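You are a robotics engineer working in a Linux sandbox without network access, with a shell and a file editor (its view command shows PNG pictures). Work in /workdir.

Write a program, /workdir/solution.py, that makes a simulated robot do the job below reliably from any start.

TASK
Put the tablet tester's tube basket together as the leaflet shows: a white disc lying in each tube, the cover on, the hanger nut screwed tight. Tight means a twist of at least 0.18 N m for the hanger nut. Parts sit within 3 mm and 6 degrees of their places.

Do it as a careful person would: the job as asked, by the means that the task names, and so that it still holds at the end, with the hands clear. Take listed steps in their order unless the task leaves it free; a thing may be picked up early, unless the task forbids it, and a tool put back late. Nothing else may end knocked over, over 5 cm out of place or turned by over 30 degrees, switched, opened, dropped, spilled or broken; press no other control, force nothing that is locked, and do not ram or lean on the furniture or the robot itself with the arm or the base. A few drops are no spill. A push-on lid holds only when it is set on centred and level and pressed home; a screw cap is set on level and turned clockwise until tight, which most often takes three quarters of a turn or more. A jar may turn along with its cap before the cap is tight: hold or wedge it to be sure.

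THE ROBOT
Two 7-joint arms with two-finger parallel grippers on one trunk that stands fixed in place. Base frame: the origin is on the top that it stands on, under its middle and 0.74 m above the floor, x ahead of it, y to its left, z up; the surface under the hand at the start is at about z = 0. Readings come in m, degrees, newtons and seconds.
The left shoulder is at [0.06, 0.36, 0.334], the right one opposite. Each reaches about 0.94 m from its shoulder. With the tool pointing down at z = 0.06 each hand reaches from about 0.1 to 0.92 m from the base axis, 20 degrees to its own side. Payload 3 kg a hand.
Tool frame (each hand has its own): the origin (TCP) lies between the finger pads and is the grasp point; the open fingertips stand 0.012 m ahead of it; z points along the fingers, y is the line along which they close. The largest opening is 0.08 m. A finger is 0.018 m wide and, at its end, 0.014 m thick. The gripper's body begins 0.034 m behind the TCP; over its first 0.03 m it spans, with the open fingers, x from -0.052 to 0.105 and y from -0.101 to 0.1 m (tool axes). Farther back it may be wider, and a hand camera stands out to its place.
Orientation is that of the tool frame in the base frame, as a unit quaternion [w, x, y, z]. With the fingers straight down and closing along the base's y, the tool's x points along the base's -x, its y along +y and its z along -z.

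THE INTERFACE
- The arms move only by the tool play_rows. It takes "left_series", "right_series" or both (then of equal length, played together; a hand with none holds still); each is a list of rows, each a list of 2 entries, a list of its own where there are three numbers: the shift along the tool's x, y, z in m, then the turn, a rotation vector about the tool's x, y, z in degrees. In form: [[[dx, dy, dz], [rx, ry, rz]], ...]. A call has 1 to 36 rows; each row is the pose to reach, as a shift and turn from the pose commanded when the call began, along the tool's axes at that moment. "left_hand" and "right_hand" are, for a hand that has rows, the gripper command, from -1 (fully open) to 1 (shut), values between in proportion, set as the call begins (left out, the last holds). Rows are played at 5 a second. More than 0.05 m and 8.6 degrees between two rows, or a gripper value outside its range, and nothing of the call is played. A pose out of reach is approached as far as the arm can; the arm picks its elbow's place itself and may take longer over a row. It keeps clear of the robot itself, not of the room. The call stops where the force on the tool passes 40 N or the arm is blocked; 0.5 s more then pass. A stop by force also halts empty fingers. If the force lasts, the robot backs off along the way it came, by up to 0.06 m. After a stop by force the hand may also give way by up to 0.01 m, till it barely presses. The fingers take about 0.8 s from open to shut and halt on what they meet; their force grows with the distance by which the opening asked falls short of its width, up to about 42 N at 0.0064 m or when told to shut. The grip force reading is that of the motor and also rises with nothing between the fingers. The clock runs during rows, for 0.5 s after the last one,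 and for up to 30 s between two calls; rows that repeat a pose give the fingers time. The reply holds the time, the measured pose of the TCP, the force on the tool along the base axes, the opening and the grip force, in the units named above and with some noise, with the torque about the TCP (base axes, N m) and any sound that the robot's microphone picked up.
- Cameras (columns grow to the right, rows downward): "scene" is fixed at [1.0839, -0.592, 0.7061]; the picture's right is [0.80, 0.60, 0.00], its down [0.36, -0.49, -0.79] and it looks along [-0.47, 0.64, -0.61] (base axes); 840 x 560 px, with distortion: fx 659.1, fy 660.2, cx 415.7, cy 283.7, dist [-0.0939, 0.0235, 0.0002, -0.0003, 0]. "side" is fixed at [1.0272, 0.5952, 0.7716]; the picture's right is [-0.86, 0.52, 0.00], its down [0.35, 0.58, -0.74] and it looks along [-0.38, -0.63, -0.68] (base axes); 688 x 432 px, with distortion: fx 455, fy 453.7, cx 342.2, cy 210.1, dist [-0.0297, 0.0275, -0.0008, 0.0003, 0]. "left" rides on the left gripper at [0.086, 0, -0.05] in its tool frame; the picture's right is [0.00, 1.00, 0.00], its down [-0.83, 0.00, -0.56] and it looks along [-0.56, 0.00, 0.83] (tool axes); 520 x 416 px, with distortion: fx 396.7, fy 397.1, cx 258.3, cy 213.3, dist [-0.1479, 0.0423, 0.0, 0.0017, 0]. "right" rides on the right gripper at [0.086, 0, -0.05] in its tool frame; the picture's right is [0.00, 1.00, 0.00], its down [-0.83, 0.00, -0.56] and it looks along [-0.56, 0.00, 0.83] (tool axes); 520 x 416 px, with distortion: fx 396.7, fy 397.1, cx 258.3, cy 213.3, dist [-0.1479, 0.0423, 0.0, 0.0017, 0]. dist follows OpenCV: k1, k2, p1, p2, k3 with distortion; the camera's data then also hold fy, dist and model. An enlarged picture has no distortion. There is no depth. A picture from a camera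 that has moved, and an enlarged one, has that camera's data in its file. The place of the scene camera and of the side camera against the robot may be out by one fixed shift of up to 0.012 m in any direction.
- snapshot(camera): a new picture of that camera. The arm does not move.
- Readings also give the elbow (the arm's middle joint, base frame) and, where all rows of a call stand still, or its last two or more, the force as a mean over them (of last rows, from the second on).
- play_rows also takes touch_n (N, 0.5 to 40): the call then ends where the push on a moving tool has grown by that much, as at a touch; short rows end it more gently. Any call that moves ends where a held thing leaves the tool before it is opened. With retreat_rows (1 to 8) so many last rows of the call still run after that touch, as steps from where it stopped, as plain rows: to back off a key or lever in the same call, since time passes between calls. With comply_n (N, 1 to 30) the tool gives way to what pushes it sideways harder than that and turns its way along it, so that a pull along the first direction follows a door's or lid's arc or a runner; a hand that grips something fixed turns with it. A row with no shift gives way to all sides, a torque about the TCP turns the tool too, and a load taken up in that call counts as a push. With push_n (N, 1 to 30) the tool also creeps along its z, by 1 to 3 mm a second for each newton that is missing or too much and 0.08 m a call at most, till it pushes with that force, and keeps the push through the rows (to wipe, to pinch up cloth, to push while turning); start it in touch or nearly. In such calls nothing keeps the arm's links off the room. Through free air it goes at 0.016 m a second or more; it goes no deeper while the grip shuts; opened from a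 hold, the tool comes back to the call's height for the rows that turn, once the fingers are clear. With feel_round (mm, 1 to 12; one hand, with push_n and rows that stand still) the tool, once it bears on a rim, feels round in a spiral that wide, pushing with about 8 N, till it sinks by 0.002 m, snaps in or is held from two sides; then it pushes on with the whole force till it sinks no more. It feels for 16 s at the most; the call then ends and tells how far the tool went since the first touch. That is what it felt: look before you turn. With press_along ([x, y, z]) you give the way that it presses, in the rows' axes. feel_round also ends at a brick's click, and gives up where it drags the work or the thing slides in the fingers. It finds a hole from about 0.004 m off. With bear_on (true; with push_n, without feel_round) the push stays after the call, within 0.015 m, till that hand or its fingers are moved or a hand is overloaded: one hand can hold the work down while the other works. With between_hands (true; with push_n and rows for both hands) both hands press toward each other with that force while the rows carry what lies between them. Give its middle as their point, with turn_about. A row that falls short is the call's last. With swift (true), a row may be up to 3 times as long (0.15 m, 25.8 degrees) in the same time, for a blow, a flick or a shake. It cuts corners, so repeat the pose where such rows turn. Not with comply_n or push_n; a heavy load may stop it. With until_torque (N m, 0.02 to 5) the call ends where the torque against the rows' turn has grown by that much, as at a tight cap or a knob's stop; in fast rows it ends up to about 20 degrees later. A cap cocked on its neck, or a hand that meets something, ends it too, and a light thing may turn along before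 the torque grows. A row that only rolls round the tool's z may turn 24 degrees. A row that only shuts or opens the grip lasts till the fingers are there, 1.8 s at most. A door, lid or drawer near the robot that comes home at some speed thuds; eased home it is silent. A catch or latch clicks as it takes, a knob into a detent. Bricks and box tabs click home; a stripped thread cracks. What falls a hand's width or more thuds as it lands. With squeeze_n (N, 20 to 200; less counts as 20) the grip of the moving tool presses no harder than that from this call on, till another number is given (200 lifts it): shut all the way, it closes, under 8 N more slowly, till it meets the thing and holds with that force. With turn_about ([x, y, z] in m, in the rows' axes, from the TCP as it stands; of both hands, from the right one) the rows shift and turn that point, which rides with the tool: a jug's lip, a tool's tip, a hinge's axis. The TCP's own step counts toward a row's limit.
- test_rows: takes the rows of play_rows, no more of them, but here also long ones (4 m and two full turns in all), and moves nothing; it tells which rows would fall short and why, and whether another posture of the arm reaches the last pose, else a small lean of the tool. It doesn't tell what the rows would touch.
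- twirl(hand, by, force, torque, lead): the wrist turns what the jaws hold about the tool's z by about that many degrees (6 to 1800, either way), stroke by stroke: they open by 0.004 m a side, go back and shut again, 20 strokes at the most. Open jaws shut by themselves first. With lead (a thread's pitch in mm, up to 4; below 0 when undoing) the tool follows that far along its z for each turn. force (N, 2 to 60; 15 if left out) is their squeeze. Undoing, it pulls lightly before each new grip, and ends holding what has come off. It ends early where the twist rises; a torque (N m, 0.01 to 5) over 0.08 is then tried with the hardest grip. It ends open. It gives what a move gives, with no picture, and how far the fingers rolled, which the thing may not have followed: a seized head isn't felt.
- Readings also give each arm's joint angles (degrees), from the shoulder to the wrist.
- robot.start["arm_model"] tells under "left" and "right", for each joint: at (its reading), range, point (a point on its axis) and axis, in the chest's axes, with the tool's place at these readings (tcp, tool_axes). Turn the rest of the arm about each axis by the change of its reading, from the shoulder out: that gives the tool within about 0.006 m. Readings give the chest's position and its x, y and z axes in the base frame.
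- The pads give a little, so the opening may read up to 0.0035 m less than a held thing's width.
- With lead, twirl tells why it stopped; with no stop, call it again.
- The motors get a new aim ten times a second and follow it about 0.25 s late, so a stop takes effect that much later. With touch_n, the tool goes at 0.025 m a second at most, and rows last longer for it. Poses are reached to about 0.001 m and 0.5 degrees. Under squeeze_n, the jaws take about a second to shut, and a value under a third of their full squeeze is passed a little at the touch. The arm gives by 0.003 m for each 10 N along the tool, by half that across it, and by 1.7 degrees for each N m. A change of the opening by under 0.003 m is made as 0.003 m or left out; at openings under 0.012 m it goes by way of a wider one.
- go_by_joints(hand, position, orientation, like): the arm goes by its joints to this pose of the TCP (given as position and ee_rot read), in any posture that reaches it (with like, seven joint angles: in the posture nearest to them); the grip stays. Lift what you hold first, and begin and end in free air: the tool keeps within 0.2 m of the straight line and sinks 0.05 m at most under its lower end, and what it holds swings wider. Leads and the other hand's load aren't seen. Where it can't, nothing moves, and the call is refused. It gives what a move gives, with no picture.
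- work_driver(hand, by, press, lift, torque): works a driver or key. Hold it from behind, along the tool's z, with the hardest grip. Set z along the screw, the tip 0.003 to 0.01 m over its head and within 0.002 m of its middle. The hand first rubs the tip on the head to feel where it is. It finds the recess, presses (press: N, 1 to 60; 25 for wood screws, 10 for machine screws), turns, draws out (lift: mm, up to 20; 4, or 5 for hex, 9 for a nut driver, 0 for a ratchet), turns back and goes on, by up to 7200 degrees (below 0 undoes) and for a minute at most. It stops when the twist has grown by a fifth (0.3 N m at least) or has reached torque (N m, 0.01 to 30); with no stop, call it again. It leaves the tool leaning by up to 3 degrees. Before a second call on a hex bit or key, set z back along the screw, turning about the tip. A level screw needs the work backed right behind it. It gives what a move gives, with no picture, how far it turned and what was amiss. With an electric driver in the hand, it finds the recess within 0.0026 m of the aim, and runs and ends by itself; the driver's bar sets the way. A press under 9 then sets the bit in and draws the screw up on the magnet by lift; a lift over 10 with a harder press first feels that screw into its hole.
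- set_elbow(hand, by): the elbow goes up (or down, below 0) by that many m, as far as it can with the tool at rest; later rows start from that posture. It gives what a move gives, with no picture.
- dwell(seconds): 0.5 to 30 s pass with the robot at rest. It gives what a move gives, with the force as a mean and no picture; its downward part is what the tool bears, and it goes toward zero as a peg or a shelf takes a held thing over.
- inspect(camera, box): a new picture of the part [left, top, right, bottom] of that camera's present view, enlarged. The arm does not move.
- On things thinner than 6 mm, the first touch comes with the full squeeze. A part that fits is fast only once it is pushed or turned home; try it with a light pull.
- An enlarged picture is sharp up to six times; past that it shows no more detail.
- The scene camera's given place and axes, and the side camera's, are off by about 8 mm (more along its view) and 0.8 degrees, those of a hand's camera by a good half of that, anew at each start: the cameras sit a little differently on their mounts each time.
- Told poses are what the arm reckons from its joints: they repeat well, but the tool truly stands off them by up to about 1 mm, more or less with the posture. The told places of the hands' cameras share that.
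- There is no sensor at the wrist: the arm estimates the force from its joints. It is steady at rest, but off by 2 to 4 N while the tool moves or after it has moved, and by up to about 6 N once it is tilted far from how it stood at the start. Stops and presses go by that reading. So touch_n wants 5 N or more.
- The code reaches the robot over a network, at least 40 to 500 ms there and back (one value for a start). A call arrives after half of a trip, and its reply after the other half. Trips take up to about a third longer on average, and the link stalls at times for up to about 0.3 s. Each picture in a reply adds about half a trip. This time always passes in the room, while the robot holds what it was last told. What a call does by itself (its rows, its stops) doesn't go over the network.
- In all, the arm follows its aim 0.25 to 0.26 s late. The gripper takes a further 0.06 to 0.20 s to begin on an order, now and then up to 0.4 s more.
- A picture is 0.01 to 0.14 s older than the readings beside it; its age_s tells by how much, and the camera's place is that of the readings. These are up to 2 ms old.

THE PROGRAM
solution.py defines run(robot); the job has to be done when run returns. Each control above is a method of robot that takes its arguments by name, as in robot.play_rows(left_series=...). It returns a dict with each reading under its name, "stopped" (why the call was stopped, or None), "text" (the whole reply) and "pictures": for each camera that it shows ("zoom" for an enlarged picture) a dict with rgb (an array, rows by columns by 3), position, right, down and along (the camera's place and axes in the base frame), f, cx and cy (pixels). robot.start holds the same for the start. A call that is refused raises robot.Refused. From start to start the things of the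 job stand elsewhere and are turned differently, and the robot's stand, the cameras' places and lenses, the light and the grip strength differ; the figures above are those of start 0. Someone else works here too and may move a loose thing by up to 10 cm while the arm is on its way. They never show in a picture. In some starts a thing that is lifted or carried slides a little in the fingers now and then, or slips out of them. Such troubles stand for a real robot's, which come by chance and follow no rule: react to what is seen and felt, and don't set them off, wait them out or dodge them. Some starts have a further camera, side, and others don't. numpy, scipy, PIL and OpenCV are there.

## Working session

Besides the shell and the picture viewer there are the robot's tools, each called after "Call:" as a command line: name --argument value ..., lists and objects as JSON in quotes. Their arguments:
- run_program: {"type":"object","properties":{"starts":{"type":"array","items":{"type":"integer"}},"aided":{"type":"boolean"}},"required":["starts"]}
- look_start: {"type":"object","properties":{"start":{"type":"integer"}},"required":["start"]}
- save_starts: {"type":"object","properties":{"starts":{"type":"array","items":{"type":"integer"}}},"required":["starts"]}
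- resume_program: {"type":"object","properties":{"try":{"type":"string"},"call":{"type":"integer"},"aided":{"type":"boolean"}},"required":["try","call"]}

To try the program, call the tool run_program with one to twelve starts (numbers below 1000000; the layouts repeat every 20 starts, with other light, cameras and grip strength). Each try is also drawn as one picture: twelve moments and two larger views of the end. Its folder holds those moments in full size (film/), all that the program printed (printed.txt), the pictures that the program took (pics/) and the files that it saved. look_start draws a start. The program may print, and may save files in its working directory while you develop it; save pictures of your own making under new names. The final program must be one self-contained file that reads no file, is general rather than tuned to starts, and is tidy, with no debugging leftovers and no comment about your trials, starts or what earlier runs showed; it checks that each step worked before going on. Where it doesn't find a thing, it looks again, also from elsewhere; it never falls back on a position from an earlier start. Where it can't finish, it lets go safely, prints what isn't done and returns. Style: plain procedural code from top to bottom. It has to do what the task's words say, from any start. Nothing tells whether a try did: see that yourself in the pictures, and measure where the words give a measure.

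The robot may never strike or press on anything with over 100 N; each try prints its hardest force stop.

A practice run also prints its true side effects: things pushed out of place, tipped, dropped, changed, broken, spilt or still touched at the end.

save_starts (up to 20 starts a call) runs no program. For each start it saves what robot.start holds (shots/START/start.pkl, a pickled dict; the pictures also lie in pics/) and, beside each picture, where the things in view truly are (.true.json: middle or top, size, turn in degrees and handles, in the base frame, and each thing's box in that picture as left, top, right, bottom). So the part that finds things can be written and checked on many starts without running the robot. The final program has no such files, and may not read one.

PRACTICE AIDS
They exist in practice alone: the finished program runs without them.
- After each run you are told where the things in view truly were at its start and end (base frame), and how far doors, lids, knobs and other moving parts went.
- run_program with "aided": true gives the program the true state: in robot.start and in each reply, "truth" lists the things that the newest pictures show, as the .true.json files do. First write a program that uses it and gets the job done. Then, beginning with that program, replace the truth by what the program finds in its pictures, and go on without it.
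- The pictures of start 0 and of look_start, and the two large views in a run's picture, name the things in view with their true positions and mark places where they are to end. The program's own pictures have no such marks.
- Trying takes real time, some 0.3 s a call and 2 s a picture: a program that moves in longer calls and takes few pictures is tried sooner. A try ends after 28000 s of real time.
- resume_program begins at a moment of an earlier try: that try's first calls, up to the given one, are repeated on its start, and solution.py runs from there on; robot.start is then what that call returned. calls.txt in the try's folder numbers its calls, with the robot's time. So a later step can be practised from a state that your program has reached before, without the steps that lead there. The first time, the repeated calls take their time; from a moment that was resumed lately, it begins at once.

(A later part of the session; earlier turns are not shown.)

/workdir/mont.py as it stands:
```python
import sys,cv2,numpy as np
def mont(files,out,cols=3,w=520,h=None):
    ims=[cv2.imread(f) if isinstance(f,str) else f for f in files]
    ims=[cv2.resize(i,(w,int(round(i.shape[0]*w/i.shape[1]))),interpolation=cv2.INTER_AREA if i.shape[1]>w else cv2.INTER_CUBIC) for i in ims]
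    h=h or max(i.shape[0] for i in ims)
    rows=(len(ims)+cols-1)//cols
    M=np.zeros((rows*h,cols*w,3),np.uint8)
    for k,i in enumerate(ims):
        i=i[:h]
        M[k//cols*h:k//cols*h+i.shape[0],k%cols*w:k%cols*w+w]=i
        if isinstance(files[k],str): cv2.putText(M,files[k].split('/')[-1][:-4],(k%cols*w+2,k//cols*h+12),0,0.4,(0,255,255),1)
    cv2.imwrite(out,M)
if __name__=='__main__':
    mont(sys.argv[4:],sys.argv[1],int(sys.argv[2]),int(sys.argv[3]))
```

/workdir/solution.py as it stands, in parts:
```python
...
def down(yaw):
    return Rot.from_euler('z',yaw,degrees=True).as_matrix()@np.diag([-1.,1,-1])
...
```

View /workdir/v/a.png

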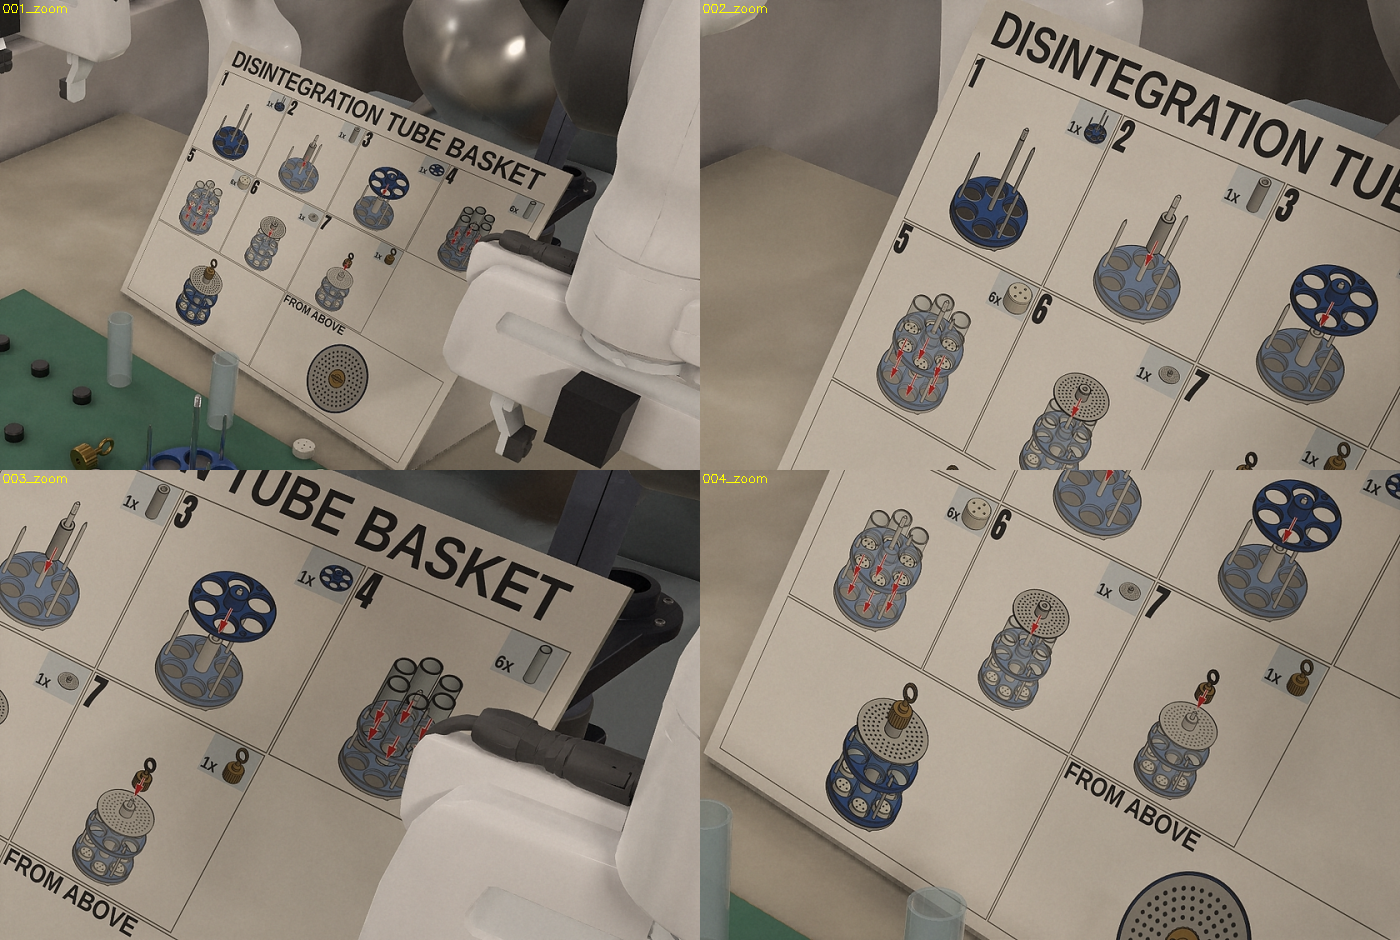

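View /workdir/v/b.png

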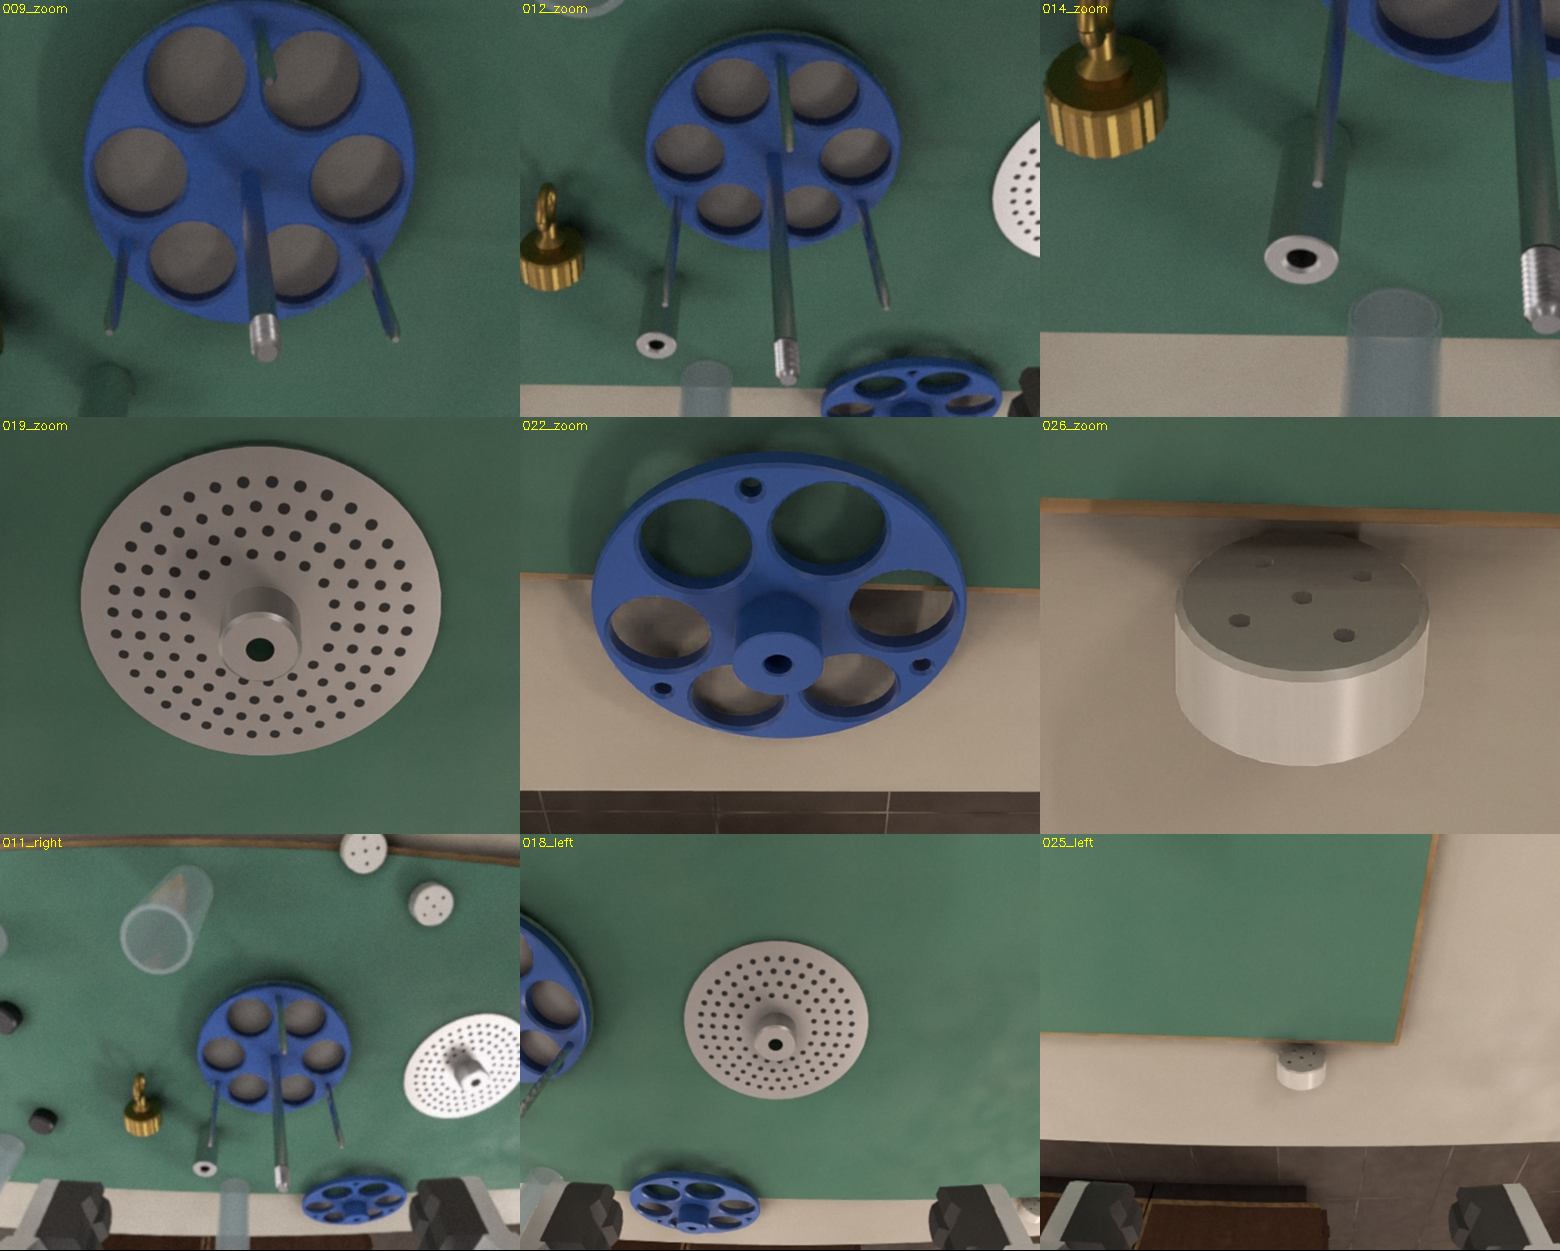

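```bash
cd /workdir; mkdir -p src
cat > src/probe_lib.py <<'EOF'
import time, json, numpy as np
from scipy.spatial.transform import Rotation as Rot
D=np.diag([-1.,1,-1])
def ori(yaw,pitch=0,roll=0):
    return Rot.from_euler('ZYX',[yaw,pitch,roll],degrees=True).as_matrix()@D
def pose(r,h):
    q=r[h+'_ee_rot']; return np.array(r[h+'_position']), Rot.from_quat([q[1],q[2],q[3],q[0]]).as_matrix()
S={}
CAM=np.array([0.0865,0.0005,-0.0505]); ALONG=np.array([-0.5614,0,0.8275])
def init(robot):
    S['robot']=robot; S['r']=robot.start
    for h in ('left','right'):
        S[h]=(pose(robot.start,h)[0],np.zeros(3))
def move(h,p,e,verbose=False,**k):
    p0,e0=S[h]; p=np.array(p,float); e=np.array(e,float)
    n=int(max(2,np.ceil(1.3*np.linalg.norm(p-p0)/0.045),np.ceil(1.3*np.linalg.norm(e-e0)/8)))
    s=np.linspace(0,1,n+1)[1:]; s=0.5*s+0.5*(3*s*s-2*s**3)
    W=[(p0+(p-p0)*a,e0+(e-e0)*a) for a in list(s)+[1,1]]
    while W:
        part,W=W[:20],W[20:]
        R0=ori(*e0)
        rows=[[list(map(float,R0.T@(a-p0))),list(map(float,Rot.from_matrix(R0.T@ori(*b)).as_rotvec(degrees=True)))] for a,b in part]
        r=S['robot'].play_rows(**{h+'_series':rows},**k); S['r']=r
        p0,e0=part[-1]
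        pm,Rm=pose(r,h)
        if r['stopped'] or np.linalg.norm(pm-p0)>0.004 or Rot.from_matrix(Rm.T@ori(*e0)).magnitude()>0.03:
            print('SHORT',h,p0,e0,r['text'])
            em=Rot.from_matrix(Rm@D).as_euler('ZYX',degrees=True); em[0]+=360*round((e0[0]-em[0])/360)
            S[h]=(pm,em); return r
    S[h]=(p,e)
    if verbose: print(h,p.round(4),e.round(1),'err',((pm-p)*1000).round(1),Rot.from_matrix(Rm@ori(*e).T).as_rotvec(degrees=True).round(2),r[h+'_joint angles'],[l for l in r['text'].split('\n') if 'allow' in l])
    return r
def view(h,P,e,dist,**k):
    R=ori(*e); return move(h,np.array(P)-R@(ALONG*dist+CAM),e,**k)
def zoom(h,P,radius,c=None):
    if c is None:
        p,R=pose(S['r'],h)
        c=dict(position=p+R@CAM,along=R@ALONG,right=R[:,1],down=np.cross(R@ALONG,R[:,1]),f=396.7,cx=258.3,cy=213.3); W,H=520,416
    else: H,W=c['rgb'].shape[:2]
    d=np.array(P)-c['position']; z=d@c['along']; u=c['cx']+c['f']*(d@c['right'])/z; v=c['cy']+c['f']*(d@c['down'])/z
    hh=min(radius*c['f']/z,H/2-1); hw=hh*W/H
    u=np.clip(u,hw,W-hw); v=np.clip(v,hh,H-hh)
    return S['robot'].inspect(camera=h,box=[int(u-hw),int(v-hh),int(u+hw),int(v+hh)])['pictures']['zoom']
EOF
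cat > src/p2.py <<'EOF'
def run(robot):
    init(robot)
    sc=robot.start['pictures']['scene']
    P=np.array([0.62,-0.2,0.26]); ray=P-sc['position']; ray/=np.linalg.norm(ray)
    zt=np.array([0,0,-1.]); zt-=ray*(zt@ray); zt/=np.linalg.norm(zt)
    move('left',[0.45,0.45,0.35],[0,0,0],True)
    for name,R in (('y',np.c_[np.cross(ray,zt),ray,zt]),('x',np.c_[ray,np.cross(zt,ray),zt])):
        e=Rot.from_matrix(R@D).as_euler('ZYX',degrees=True)
        r=move('right',P,e,True)
        zoom('scene',P-0.07*zt,0.125,sc); zoom('scene',P-0.025*zt,0.06,sc)
        print(name,r['right_position'],r['right_ee_rot'])
    move('right',P,e,True,right_hand=0.4); r=robot.dwell(seconds=1); print(r['text'])
    zoom('scene',P-0.025*zt,0.06,sc)
    robot.snapshot(camera='right')
    move('right',[0.55,-0.2,0.25],[0,0,0],True,right_hand=-1)
    T={t['name']:t for t in robot.start['truth']}
    B=np.array(T['basket base']['centre']); B[2]=0.02
    print(robot.test_rows(right_series=[[[0,0,0],[0,0,170]],[[0,0,0],[0,0,300]]]))
    print(robot.test_rows(right_series=[[[0,0,0],[0,0,-170]],[[0,0,0],[0,0,-300]]]))
    for e in ([0,30,0],[0,0,0],[60,10,0],[-60,10,0],[-120,10,0],[0,-15,0]):
        view('right',B,e,0.3,verbose=True); zoom('right',B,0.055); zoom('right',B+[0,0,0.07],0.055)
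    move('right',[0.5,-0.3,0.25],[0,0,0],True)
    N=np.array([0.535,-0.135,0.025])
    for e in ([0,0,0],[60,0,0],[90,-15,0]):
        view('right',N,e,0.28,verbose=True); zoom('right',N,0.04)
EOF
cat src/probe_lib.py src/p2.py > solution.py
```

```text
(no output)
```

Call:
run_program --starts '[0]' --aided true

```text
start 0: the program ran to its end; ended at 60 s after 41 calls; force stops 0; side effects: none; picture: runs/003_start0/film.png
truly, at the start (base frame, m): basket base middle [0.566, -0.021, 0.063], turned 91.0 degrees; basket spacer middle [0.582, -0.109, 0.027], turned -110.0 degrees; basket guide plate middle [0.716, 0.104, 0.019], turned -139.0 degrees; basket tube middle [0.396, -0.332, 0.012], turned -89.0 degrees; basket disc middle [0.635, 0.369, 0.01], turned 1.0 degrees; basket tube middle [0.639, -0.19, 0.048], turned -39.0 degrees; basket disc middle [0.704, -0.039, 0.014], turned -147.0 degrees; basket tube middle [0.457, -0.206, 0.048], turned 75.0 degrees; basket disc middle [0.651, 0.288, 0.014], turned -35.0 degrees; basket tube middle [0.607, -0.322, 0.048], turned 50.0 degrees; basket disc middle [0.563, 0.208, 0.014], turned 15.0 degrees; basket tube middle [0.721, -0.273, 0.048], turned 7.0 degrees; basket disc middle [0.71, 0.226, 0.014], turned 56.0 degrees; basket tube middle [0.708, -0.155, 0.048], turned 109.0 degrees; basket disc middle [0.464, 0.247, 0.014], turned -143.0 degrees; basket cover middle [0.524, 0.1, 0.016], turned 86.0 degrees
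truly, at the end (base frame, m): basket base middle [0.566, -0.021, 0.063], turned 91.0 degrees; basket spacer middle [0.582, -0.109, 0.027], turned -110.0 degrees; basket guide plate middle [0.716, 0.104, 0.019], turned -139.0 degrees; basket tube middle [0.396, -0.332, 0.012], turned -89.0 degrees; basket disc middle [0.635, 0.369, 0.01], turned 1.0 degrees; basket tube middle [0.639, -0.19, 0.048], turned -39.0 degrees; basket disc middle [0.704, -0.039, 0.014], turned -147.0 degrees; basket tube middle [0.457, -0.206, 0.048], turned 75.0 degrees; basket disc middle [0.651, 0.288, 0.014], turned -35.0 degrees; basket tube middle [0.607, -0.322, 0.048], turned 50.0 degrees; basket disc middle [0.563, 0.208, 0.014], turned 15.0 degrees; basket tube middle [0.721, -0.273, 0.048], turned 7.0 degrees; basket disc middle [0.71, 0.226, 0.014], turned 56.0 degrees; basket tube middle [0.708, -0.155, 0.048], turned 109.0 degrees; basket disc middle [0.464, 0.247, 0.014], turned -143.0 degrees; basket cover middle [0.524, 0.1, 0.016], turned 86.0 degrees
 0.01], 'yaw': 56.0, 'tilt': 0, 'foot_top_z': [0.009, 0.019]}, {'name': 'basket tube', 'centre': [0.708, -0.155, 0.048], 'size': [0.026, 0.026, 0.078], 'yaw': 109.0, 'tilt': 0, 'foot_top_z': [0.009, 0.087]}, {'name': 'basket disc', 'centre': [0.464, 0.247, 0.014], 'size': [0.021, 0.021, 0.01], 'yaw': -143.0, 'tilt': 0, 'foot_top_z': [0.009, 0.019]}, {'name': 'basket cover', 'centre': [0.524, 0.1, 0.016], 'size': [0.09, 0.09, 0.014], 'yaw': 86.0, 'tilt': 0, 'foot_top_z': [0.009, 0.024]}], 'pictures': {}}
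right [ 0.5939 -0.0215  0.2322] [ 0. 30.  0.] err [0.3 0.2 0.3] [-0.14  0.02 -0.08] [17.9, 38.7, 13.9, 76.3, 6.2, 92.0, 29.9] ["right joints allow a turn about the tool's z of: [100.0, -270.0]"]
right [ 0.4841 -0.0215  0.2177] [0. 0. 0.] err [-0.6  0.  -0.1] [ 0.23 -0.11  0.23] [23.8, 7.8, 15.0, 127.3, -2.7, 45.0, 40.3] ["right joints allow a turn about the tool's z of: [80.0, -250.0]"]
right [ 0.5433 -0.0614  0.229 ] [60. 10.  0.] err [-0.2 -0.3 -0.2] [-0.06 -0.24 -0.16] [17.3, 15.2, 16.6, 113.4, -10.1, 61.3, -20.5] ["right joints allow a turn about the tool's z of: [140.0, -210.0]"]
right [0.5424 0.0189 0.229 ] [-60.  10.   0.] err [0.2 0.2 0. ] [ 0.03  0.19 -0.12] [28.9, 17.3, 7.5, 111.9, 10.2, 50.3, 89.7] ["right joints allow a turn about the tool's z of: [30.0, -340.0]"]
right [0.5887 0.0194 0.229 ] [-120.   10.    0.] err [-0.   0.3  0. ] [-0.34  0.   -0.04] [96.6, 51.9, -76.2, 105.4, 63.6, 64.8, 118.9] ["right joints allow a turn about the tool's z of: [0.0, -350.0]"]
right [ 0.4357 -0.0215  0.1898] [  0. -15.   0.] err [0.5 0.3 0.2] [-0.24  0.07  0.08] [130.3, 31.0, -82.4, 140.7, 39.5, 30.8, 18.0] ["right joints allow a turn about the tool's z of: [110.0, -260.0]"]
right [ 0.5  -0.3   0.25] [0. 0. 0.] err [-0.5 -0.1 -0.1] [-0.11  0.   -0.34] [126.8, 22.3, -119.4, 143.4, 25.1, 50.8, -10.8] ["right joints allow a turn about the tool's z of: [150.0, -210.0]"]
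right [ 0.4643 -0.1355  0.2062] [0. 0. 0.] err [-0.1 -0.3 -0. ] [-0.11  0.   -0.23] [128.0, 20.4, -97.9, 141.9, 29.1, 44.9, 8.2] ["right joints allow a turn about the tool's z of: [130.0, -230.0]"]
right [ 0.5001 -0.1965  0.2062] [60.  0.  0.] err [-0.1 -0.5 -0.4] [-0.02  0.26  0.  ] [128.4, 6.7, -107.6, 141.7, 9.9, 41.0, -46.9] ["right joints allow a turn about the tool's z of: [200.0, -160.0]"]
right [ 0.5355 -0.2502  0.1817] [ 90. -15.   0.] err [0.1 0.2 0.3] [-0.22  0.03 -0.24] [126.5, -7.0, -116.6, 140.8, 14.9, 34.5, -92.4] ["right joints allow a turn about the tool's z of: [210.0, -170.0]"]
```

```bash
cd /workdir; ls runs; cut -c1-600 runs/003_start0/printed.txt | grep -v -E '^(left|chest|right_(ft|wrist|elbow))'; ls runs/003_start0/pics | grep png | tr '\n' ' '
```

```text
002_start9
003_start0
right [ 0.62 -0.2   0.26] [ 49.8   0.  -36.3] err [ 0.3 -0.5  0.4] [-0.24  0.14 -0.11] [10.1, 6.3, 11.6, 126.8, -54.1, 42.1, 11.7] ["right joints allow a turn about the tool's z of: [100.0, -220.0]"]
y [0.6203, -0.2005, 0.2604] [0.129, -0.4, 0.862, -0.284]
right [ 0.62 -0.2   0.26] [-40.2 -36.3   0. ] err [-0.1 -0.1 -0.2] [0.25 0.11 0.13] [13.9, 6.1, 7.5, 127.1, -53.5, 41.0, 101.3] ["right joints allow a turn about the tool's z of: [10.0, -310.0]"]
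x [0.6199, -0.2001, 0.2598] [0.291, 0.326, 0.893, -0.105]
right [ 0.62 -0.2   0.26] [-40.2 -36.3   0. ] err [-0.2 -0.1  0.3] [0.15 0.14 0.1 ] [13.9, 6.1, 7.5, 127.1, -53.5, 41.1, 101.2] ["right joints allow a turn about the tool's z of: [10.0, -310.0]"]
t: 16.0
right_position: [0.6199, -0.2001, 0.2603]
right_ee_rot: [0.291, 0.326, 0.893, -0.106]
right_mean force: [-2.18, -1.2, 3.92]
right_grip_width: 0.0241
right_finger_force: 0.1
right_joint angles: [13.9, 6.1, 7.5, 127.1, -53.5, 41.1, 101.2]
right [ 0.55 -0.2   0.25] [0. 0. 0.] err [0.  0.1 0.1] [0.11 0.   0.11] [9.7, 0.5, 8.4, 131.0, 0.0, 48.5, 18.0] ["right joints allow a turn about the tool's z of: [100.0, -220.0]"]
{'stopped': None, 'text': 'right hand would fall short: row 1, 2 (row 1: joint 2, 7 at its end (1 is at the shoulder); short by 0.001 m and 20.0 degrees; another posture of the arm reaches the last pose)', 'right hand would fall short': 'row 1, 2 (row 1: joint 2, 7 at its end (1 is at the shoulder); short by 0.001 m and 20.0 degrees; another posture of the arm reaches the last pose)', 'truth': [{'name': 'basket base', 'centre': [0.566, -0.021, 0.063], 'size': [0.094, 0.094, 0.108], 'yaw': 91.0, 'tilt': 0, 'foot_top_z': [0.009, 0.117]}, {'name': 'basket spacer', 'centre': [0.582, -0.109, 0.027]
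{'stopped': None, 'text': 'right hand would fall short: row 2 (row 2: joint 2, 7 at its end (1 is at the shoulder); short by 0.001 m and 24.0 degrees; another posture of the arm reaches the last pose)', 'right hand would fall short': 'row 2 (row 2: joint 2, 7 at its end (1 is at the shoulder); short by 0.001 m and 24.0 degrees; another posture of the arm reaches the last pose)', 'truth': [{'name': 'basket base', 'centre': [0.566, -0.021, 0.063], 'size': [0.094, 0.094, 0.108], 'yaw': 91.0, 'tilt': 0, 'foot_top_z': [0.009, 0.117]}, {'name': 'basket spacer', 'centre': [0.582, -0.109, 0.027], 'siz
right [ 0.5939 -0.0215  0.2322] [ 0. 30.  0.] err [0.3 0.2 0.3] [-0.14  0.02 -0.08] [17.9, 38.7, 13.9, 76.3, 6.2, 92.0, 29.9] ["right joints allow a turn about the tool's z of: [100.0, -270.0]"]
right [ 0.4841 -0.0215  0.2177] [0. 0. 0.] err [-0.6  0.  -0.1] [ 0.23 -0.11  0.23] [23.8, 7.8, 15.0, 127.3, -2.7, 45.0, 40.3] ["right joints allow a turn about the tool's z of: [80.0, -250.0]"]
right [ 0.5433 -0.0614  0.229 ] [60. 10.  0.] err [-0.2 -0.3 -0.2] [-0.06 -0.24 -0.16] [17.3, 15.2, 16.6, 113.4, -10.1, 61.3, -20.5] ["right joints allow a turn about the tool's z of: [140.0, -210.0]"]
right [0.5424 0.0189 0.229 ] [-60.  10.   0.] err [0.2 0.2 0. ] [ 0.03  0.19 -0.12] [28.9, 17.3, 7.5, 111.9, 10.2, 50.3, 89.7] ["right joints allow a turn about the tool's z of: [30.0, -340.0]"]
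right [0.5887 0.0194 0.229 ] [-120.   10.    0.] err [-0.   0.3  0. ] [-0.34  0.   -0.04] [96.6, 51.9, -76.2, 105.4, 63.6, 64.8, 118.9] ["right joints allow a turn about the tool's z of: [0.0, -350.0]"]
right [ 0.4357 -0.0215  0.1898] [  0. -15.   0.] err [0.5 0.3 0.2] [-0.24  0.07  0.08] [130.3, 31.0, -82.4, 140.7, 39.5, 30.8, 18.0] ["right joints allow a turn about the tool's z of: [110.0, -260.0]"]
right [ 0.5  -0.3   0.25] [0. 0. 0.] err [-0.5 -0.1 -0.1] [-0.11  0.   -0.34] [126.8, 22.3, -119.4, 143.4, 25.1, 50.8, -10.8] ["right joints allow a turn about the tool's z of: [150.0, -210.0]"]
right [ 0.4643 -0.1355  0.2062] [0. 0. 0.] err [-0.1 -0.3 -0. ] [-0.11  0.   -0.23] [128.0, 20.4, -97.9, 141.9, 29.1, 44.9, 8.2] ["right joints allow a turn about the tool's z of: [130.0, -230.0]"]
right [ 0.5001 -0.1965  0.2062] [60.  0.  0.] err [-0.1 -0.5 -0.4] [-0.02  0.26  0.  ] [128.4, 6.7, -107.6, 141.7, 9.9, 41.0, -46.9] ["right joints allow a turn about the tool's z of: [200.0, -160.0]"]
right [ 0.5355 -0.2502  0.1817] [ 90. -15.   0.] err [0.1 0.2 0.3] [-0.22  0.03 -0.24] [126.5, -7.0, -116.6, 140.8, 14.9, 34.5, -92.4] ["right joints allow a turn about the tool's z of: [210.0, -170.0]"]
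000_left.png 000_right.png 000_scene.png 000_side.png 004_zoom.png 005_zoom.png 008_zoom.png 009_zoom.png 012_zoom.png 013_right.png 020_zoom.png 021_zoom.png 023_zoom.png 024_zoom.png 027_zoom.png 028_zoom.png 032_zoom.png 033_zoom.png 036_zoom.png 037_zoom.png 041_zoom.png 042_zoom.png 046_zoom.png 048_zoom.png 051_zoom.png 
```

```bash
cd /workdir; P=runs/003_start0/pics; cat > gr.py <<'EOF'
import json,cv2,numpy as np
from scipy.spatial.transform import Rotation as Rot
from mont import mont
P='runs/003_start0/pics/'
out=[]
for n,p,q,ax in (('004',[0.6203,-0.2005,0.2604],[0.129,-0.4,0.862,-0.284],0),('008',[0.6199,-0.2001,0.2598],[0.291,0.326,0.893,-0.105],1),('005',[0.6203,-0.2005,0.2604],[0.129,-0.4,0.862,-0.284],0),('012',[0.6199,-0.2001,0.2603],[0.291,0.326,0.893,-0.105],1)):
    c=json.load(open(P+n+'_zoom.json')); im=cv2.imread(P+n+'_zoom.png'); R=Rot.from_quat(q[1:]+q[:1]).as_matrix()
    def pr(X):
        d=np.array(p)+R@X-c['position']; z=d@c['along']; return (int(c['cx']+c['f']*(d@c['right'])/z),int(c['cy']+c['f']*(d@c['down'])/z))
    ov=im.copy()
    st=20 if n in('004','008') else 10
    for a in range(-140,141,st):
        X=np.zeros(3);X[ax]=a/1000;X[2]=0.02;Y=X.copy();Y[2]=-0.2
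        cv2.line(ov,pr(X),pr(Y),(0,255,0),1); cv2.putText(im,str(a),pr(X+[0,0,-0.002]),0,0.4,(0,0,255),1)
    for b in range(-200,21,st):
        X=np.zeros(3);X[ax]=-0.14;X[2]=b/1000;Y=X.copy();Y[ax]=0.14
        cv2.line(ov,pr(X),pr(Y),(0,255,0),1); X[ax]=-0.07; cv2.putText(im,str(b),pr(X),0,0.4,(0,0,255),1)
    out.append(cv2.addWeighted(im,0.7,ov,0.3,0))
mont(out,'v/a.png',2,840)
EOF
python3 gr.py; python3 mont.py v/b.png 3 520 $P/0{20,21,23,41,42,13,46,48,51}_*.png
```

```text
(no output)
```

View /workdir/v/a.png

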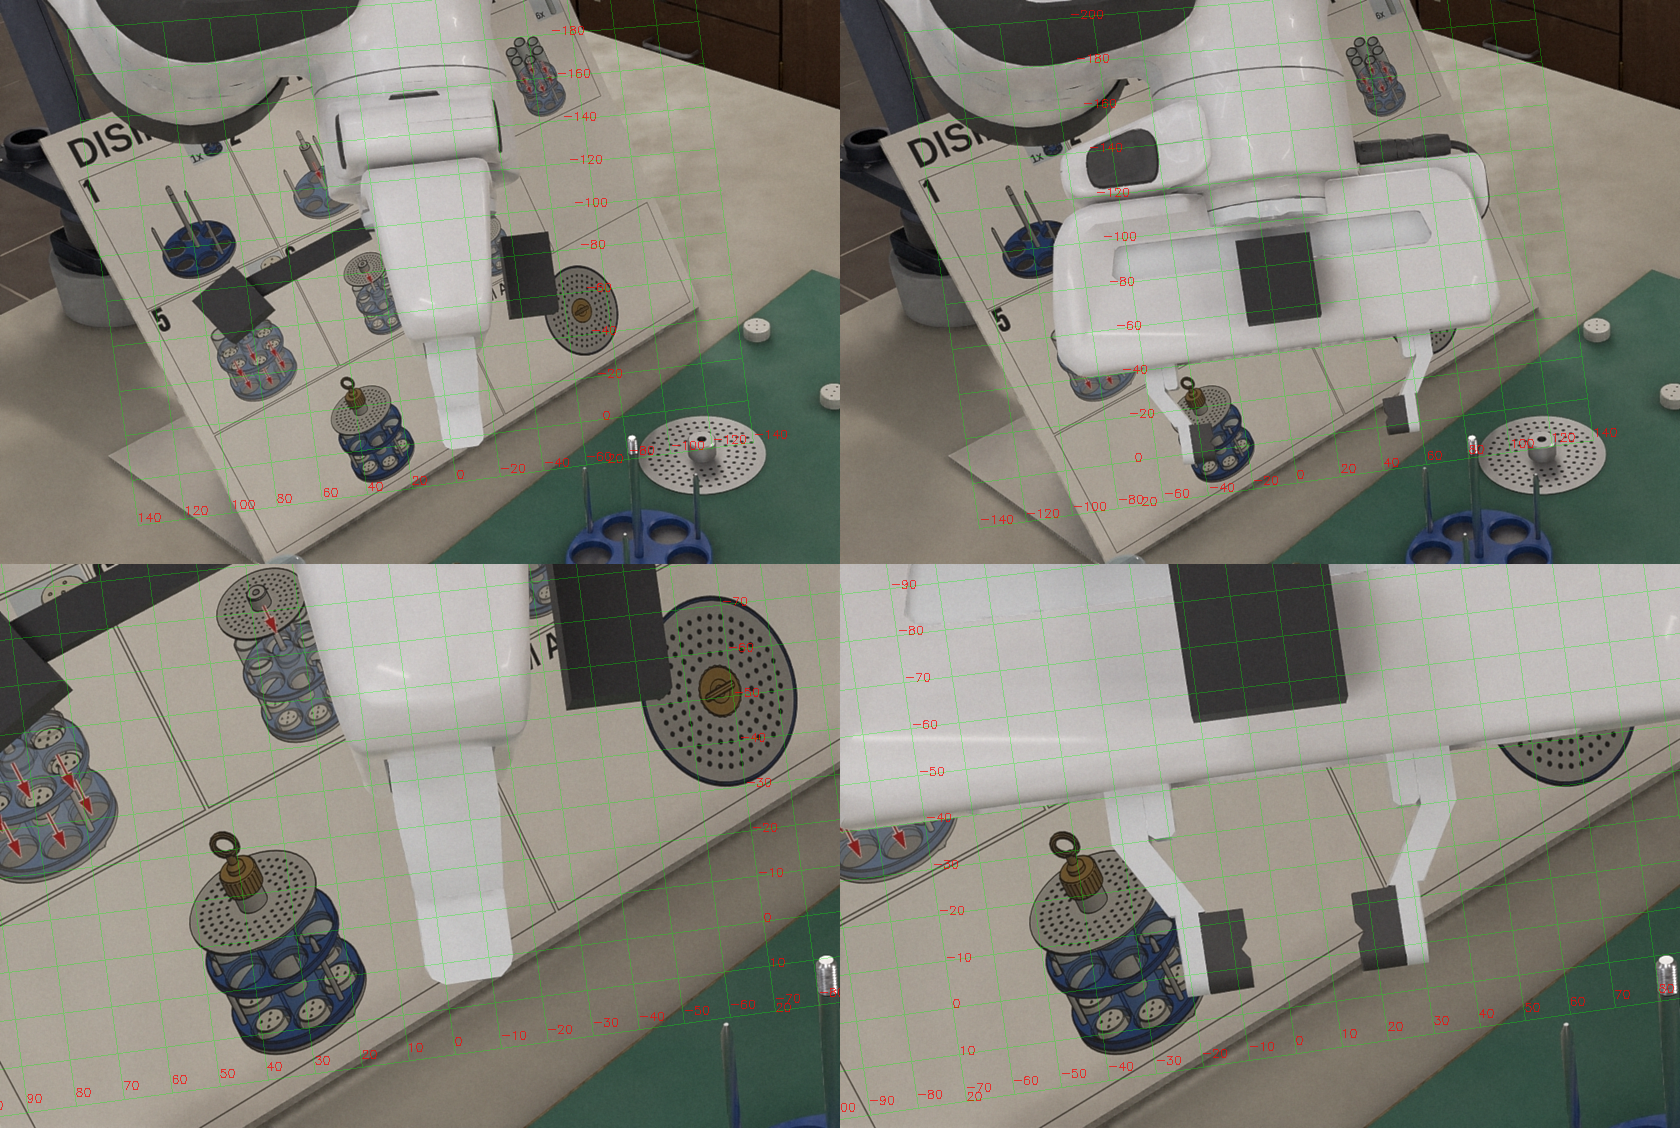

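View /workdir/v/b.png

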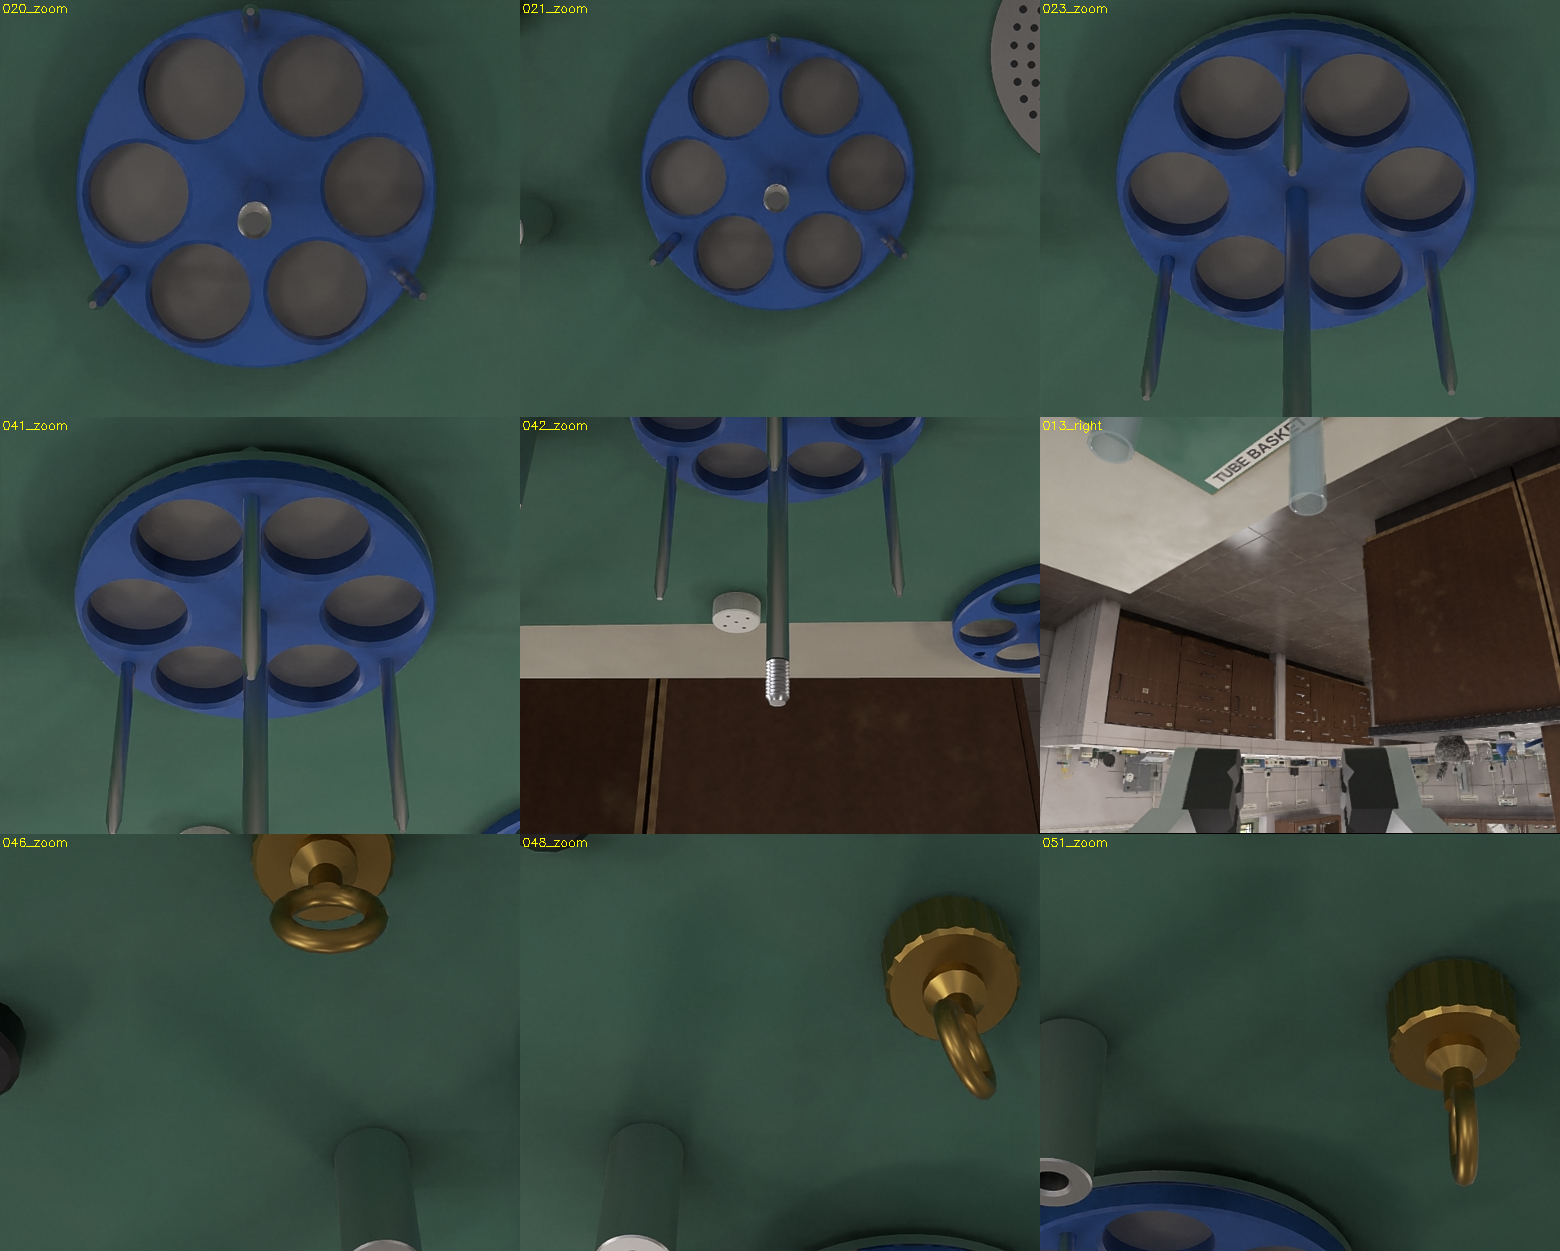

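```bash
cd /workdir
cat > src/p3.py <<'EOF'
import cv2, pickle
def run(robot):
    init(robot)
    out=[]
    def keep(tag,h,pic):
        d={k:v for k,v in pic.items() if k!='rgb'}; d['png']=cv2.imencode('.png',pic['rgb'])[1].tobytes(); d['tag']=tag; d['hand']=h
        d['read']={k:S['r'].get(h+'_'+k) for k in ('position','ee_rot','joint angles')}
        out.append(d)
    T=robot.start['truth']
    PARK={'left':[0.42,0.55,0.36],'right':[0.42,-0.55,0.36]}
    B=np.array([t for t in T if t['name']=='basket base'][0]['centre']); B[2]=0.02
    move('right',PARK['right'],[0,0,0])
    nut=[]
    for h,sg in (('left',1),('right',-1)):
        move(h,[0.55,0.37*sg,0.35],[0,20,0])
        for x,y in ((0.65,0.37),(0.45,0.37),(0.45,0.22),(0.65,0.22),(0.65,0.07),(0.45,0.07)):
            view(h,[x,y*sg,0],[0,34.15,0],0.42); c=robot.snapshot(camera=h)['pictures'][h]; keep('survey',h,c)
            if h=='right' and y<0.3:
                hsv=cv2.cvtColor(c['rgb'],cv2.COLOR_RGB2HSV); m=((hsv[...,0]>12)&(hsv[...,0]<32)&(hsv[...,1]>140)&(hsv[...,2]>50)).astype(np.float32)
                m=cv2.GaussianBlur(m,(0,0),7); v,u=np.unravel_index(m.argmax(),m.shape)
                xy=cv2.undistortPoints(np.array([[[u,v]]],float),np.array([[c['f'],0,c['cx']],[0,c['fy'],c['cy']],[0,0,1]]),np.array(c['dist']))[0,0]
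                d=c['along']+xy[0]*c['right']+xy[1]*c['down']; nut.append((m.max(),c['position']+d*(0.022-c['position'][2])/d[2]))
        for e,dist in (([0,30,0],0.32),([-45,5,0],0.3),([0,-5,0],0.3),([75,5,0],0.3),([0,10,0],0.28)):
            e=[e[0]*(-sg),e[1],0]
            view(h,B,e,dist); keep('base',h,zoom(h,B+[0,0,0.01],0.06))
        items=[]; seen=set()
        for t in T:
            n=t['name'][7:]
            if n=='base' or (t['centre'][1]>0.03)!=(sg>0): continue
            odd=t['tilt']!=0 or t['foot_top_z'][0]<0.005
            if odd or n not in seen:
                items.append((n,np.array(t['centre']),max(t['size'])*0.5+0.015))
                if not odd: seen.add(n)
        if h=='right': items.append(('nut',max(nut,key=lambda a:a[0])[1],0.04))
        items.sort(key=lambda a:abs(a[1][1]))
        for n,P,rad in items:
            for e in ([-40,10,0],[40,10,0],[0,34,0]) if P[0]>0.46 else ([-70,20,0],[70,20,0],[0,34,0]):
                if P[0]<=0.46: e[0]=max(e[0],-50) if h=='right' else e[0]
                view(h,P,e,0.29 if P[2]<0.03 else 0.26); keep((n,P.tolist()),h,zoom(h,P,rad))
        move(h,[0.55,0.4*sg,0.35],[0,0,0]); move(h,PARK[h],[0,0,0])
    pickle.dump(dict(views=out,truth=T),open('data.pkl','wb'))
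EOF
cat src/probe_lib.py src/p3.py > solution.py
```

```text
(no output)
```

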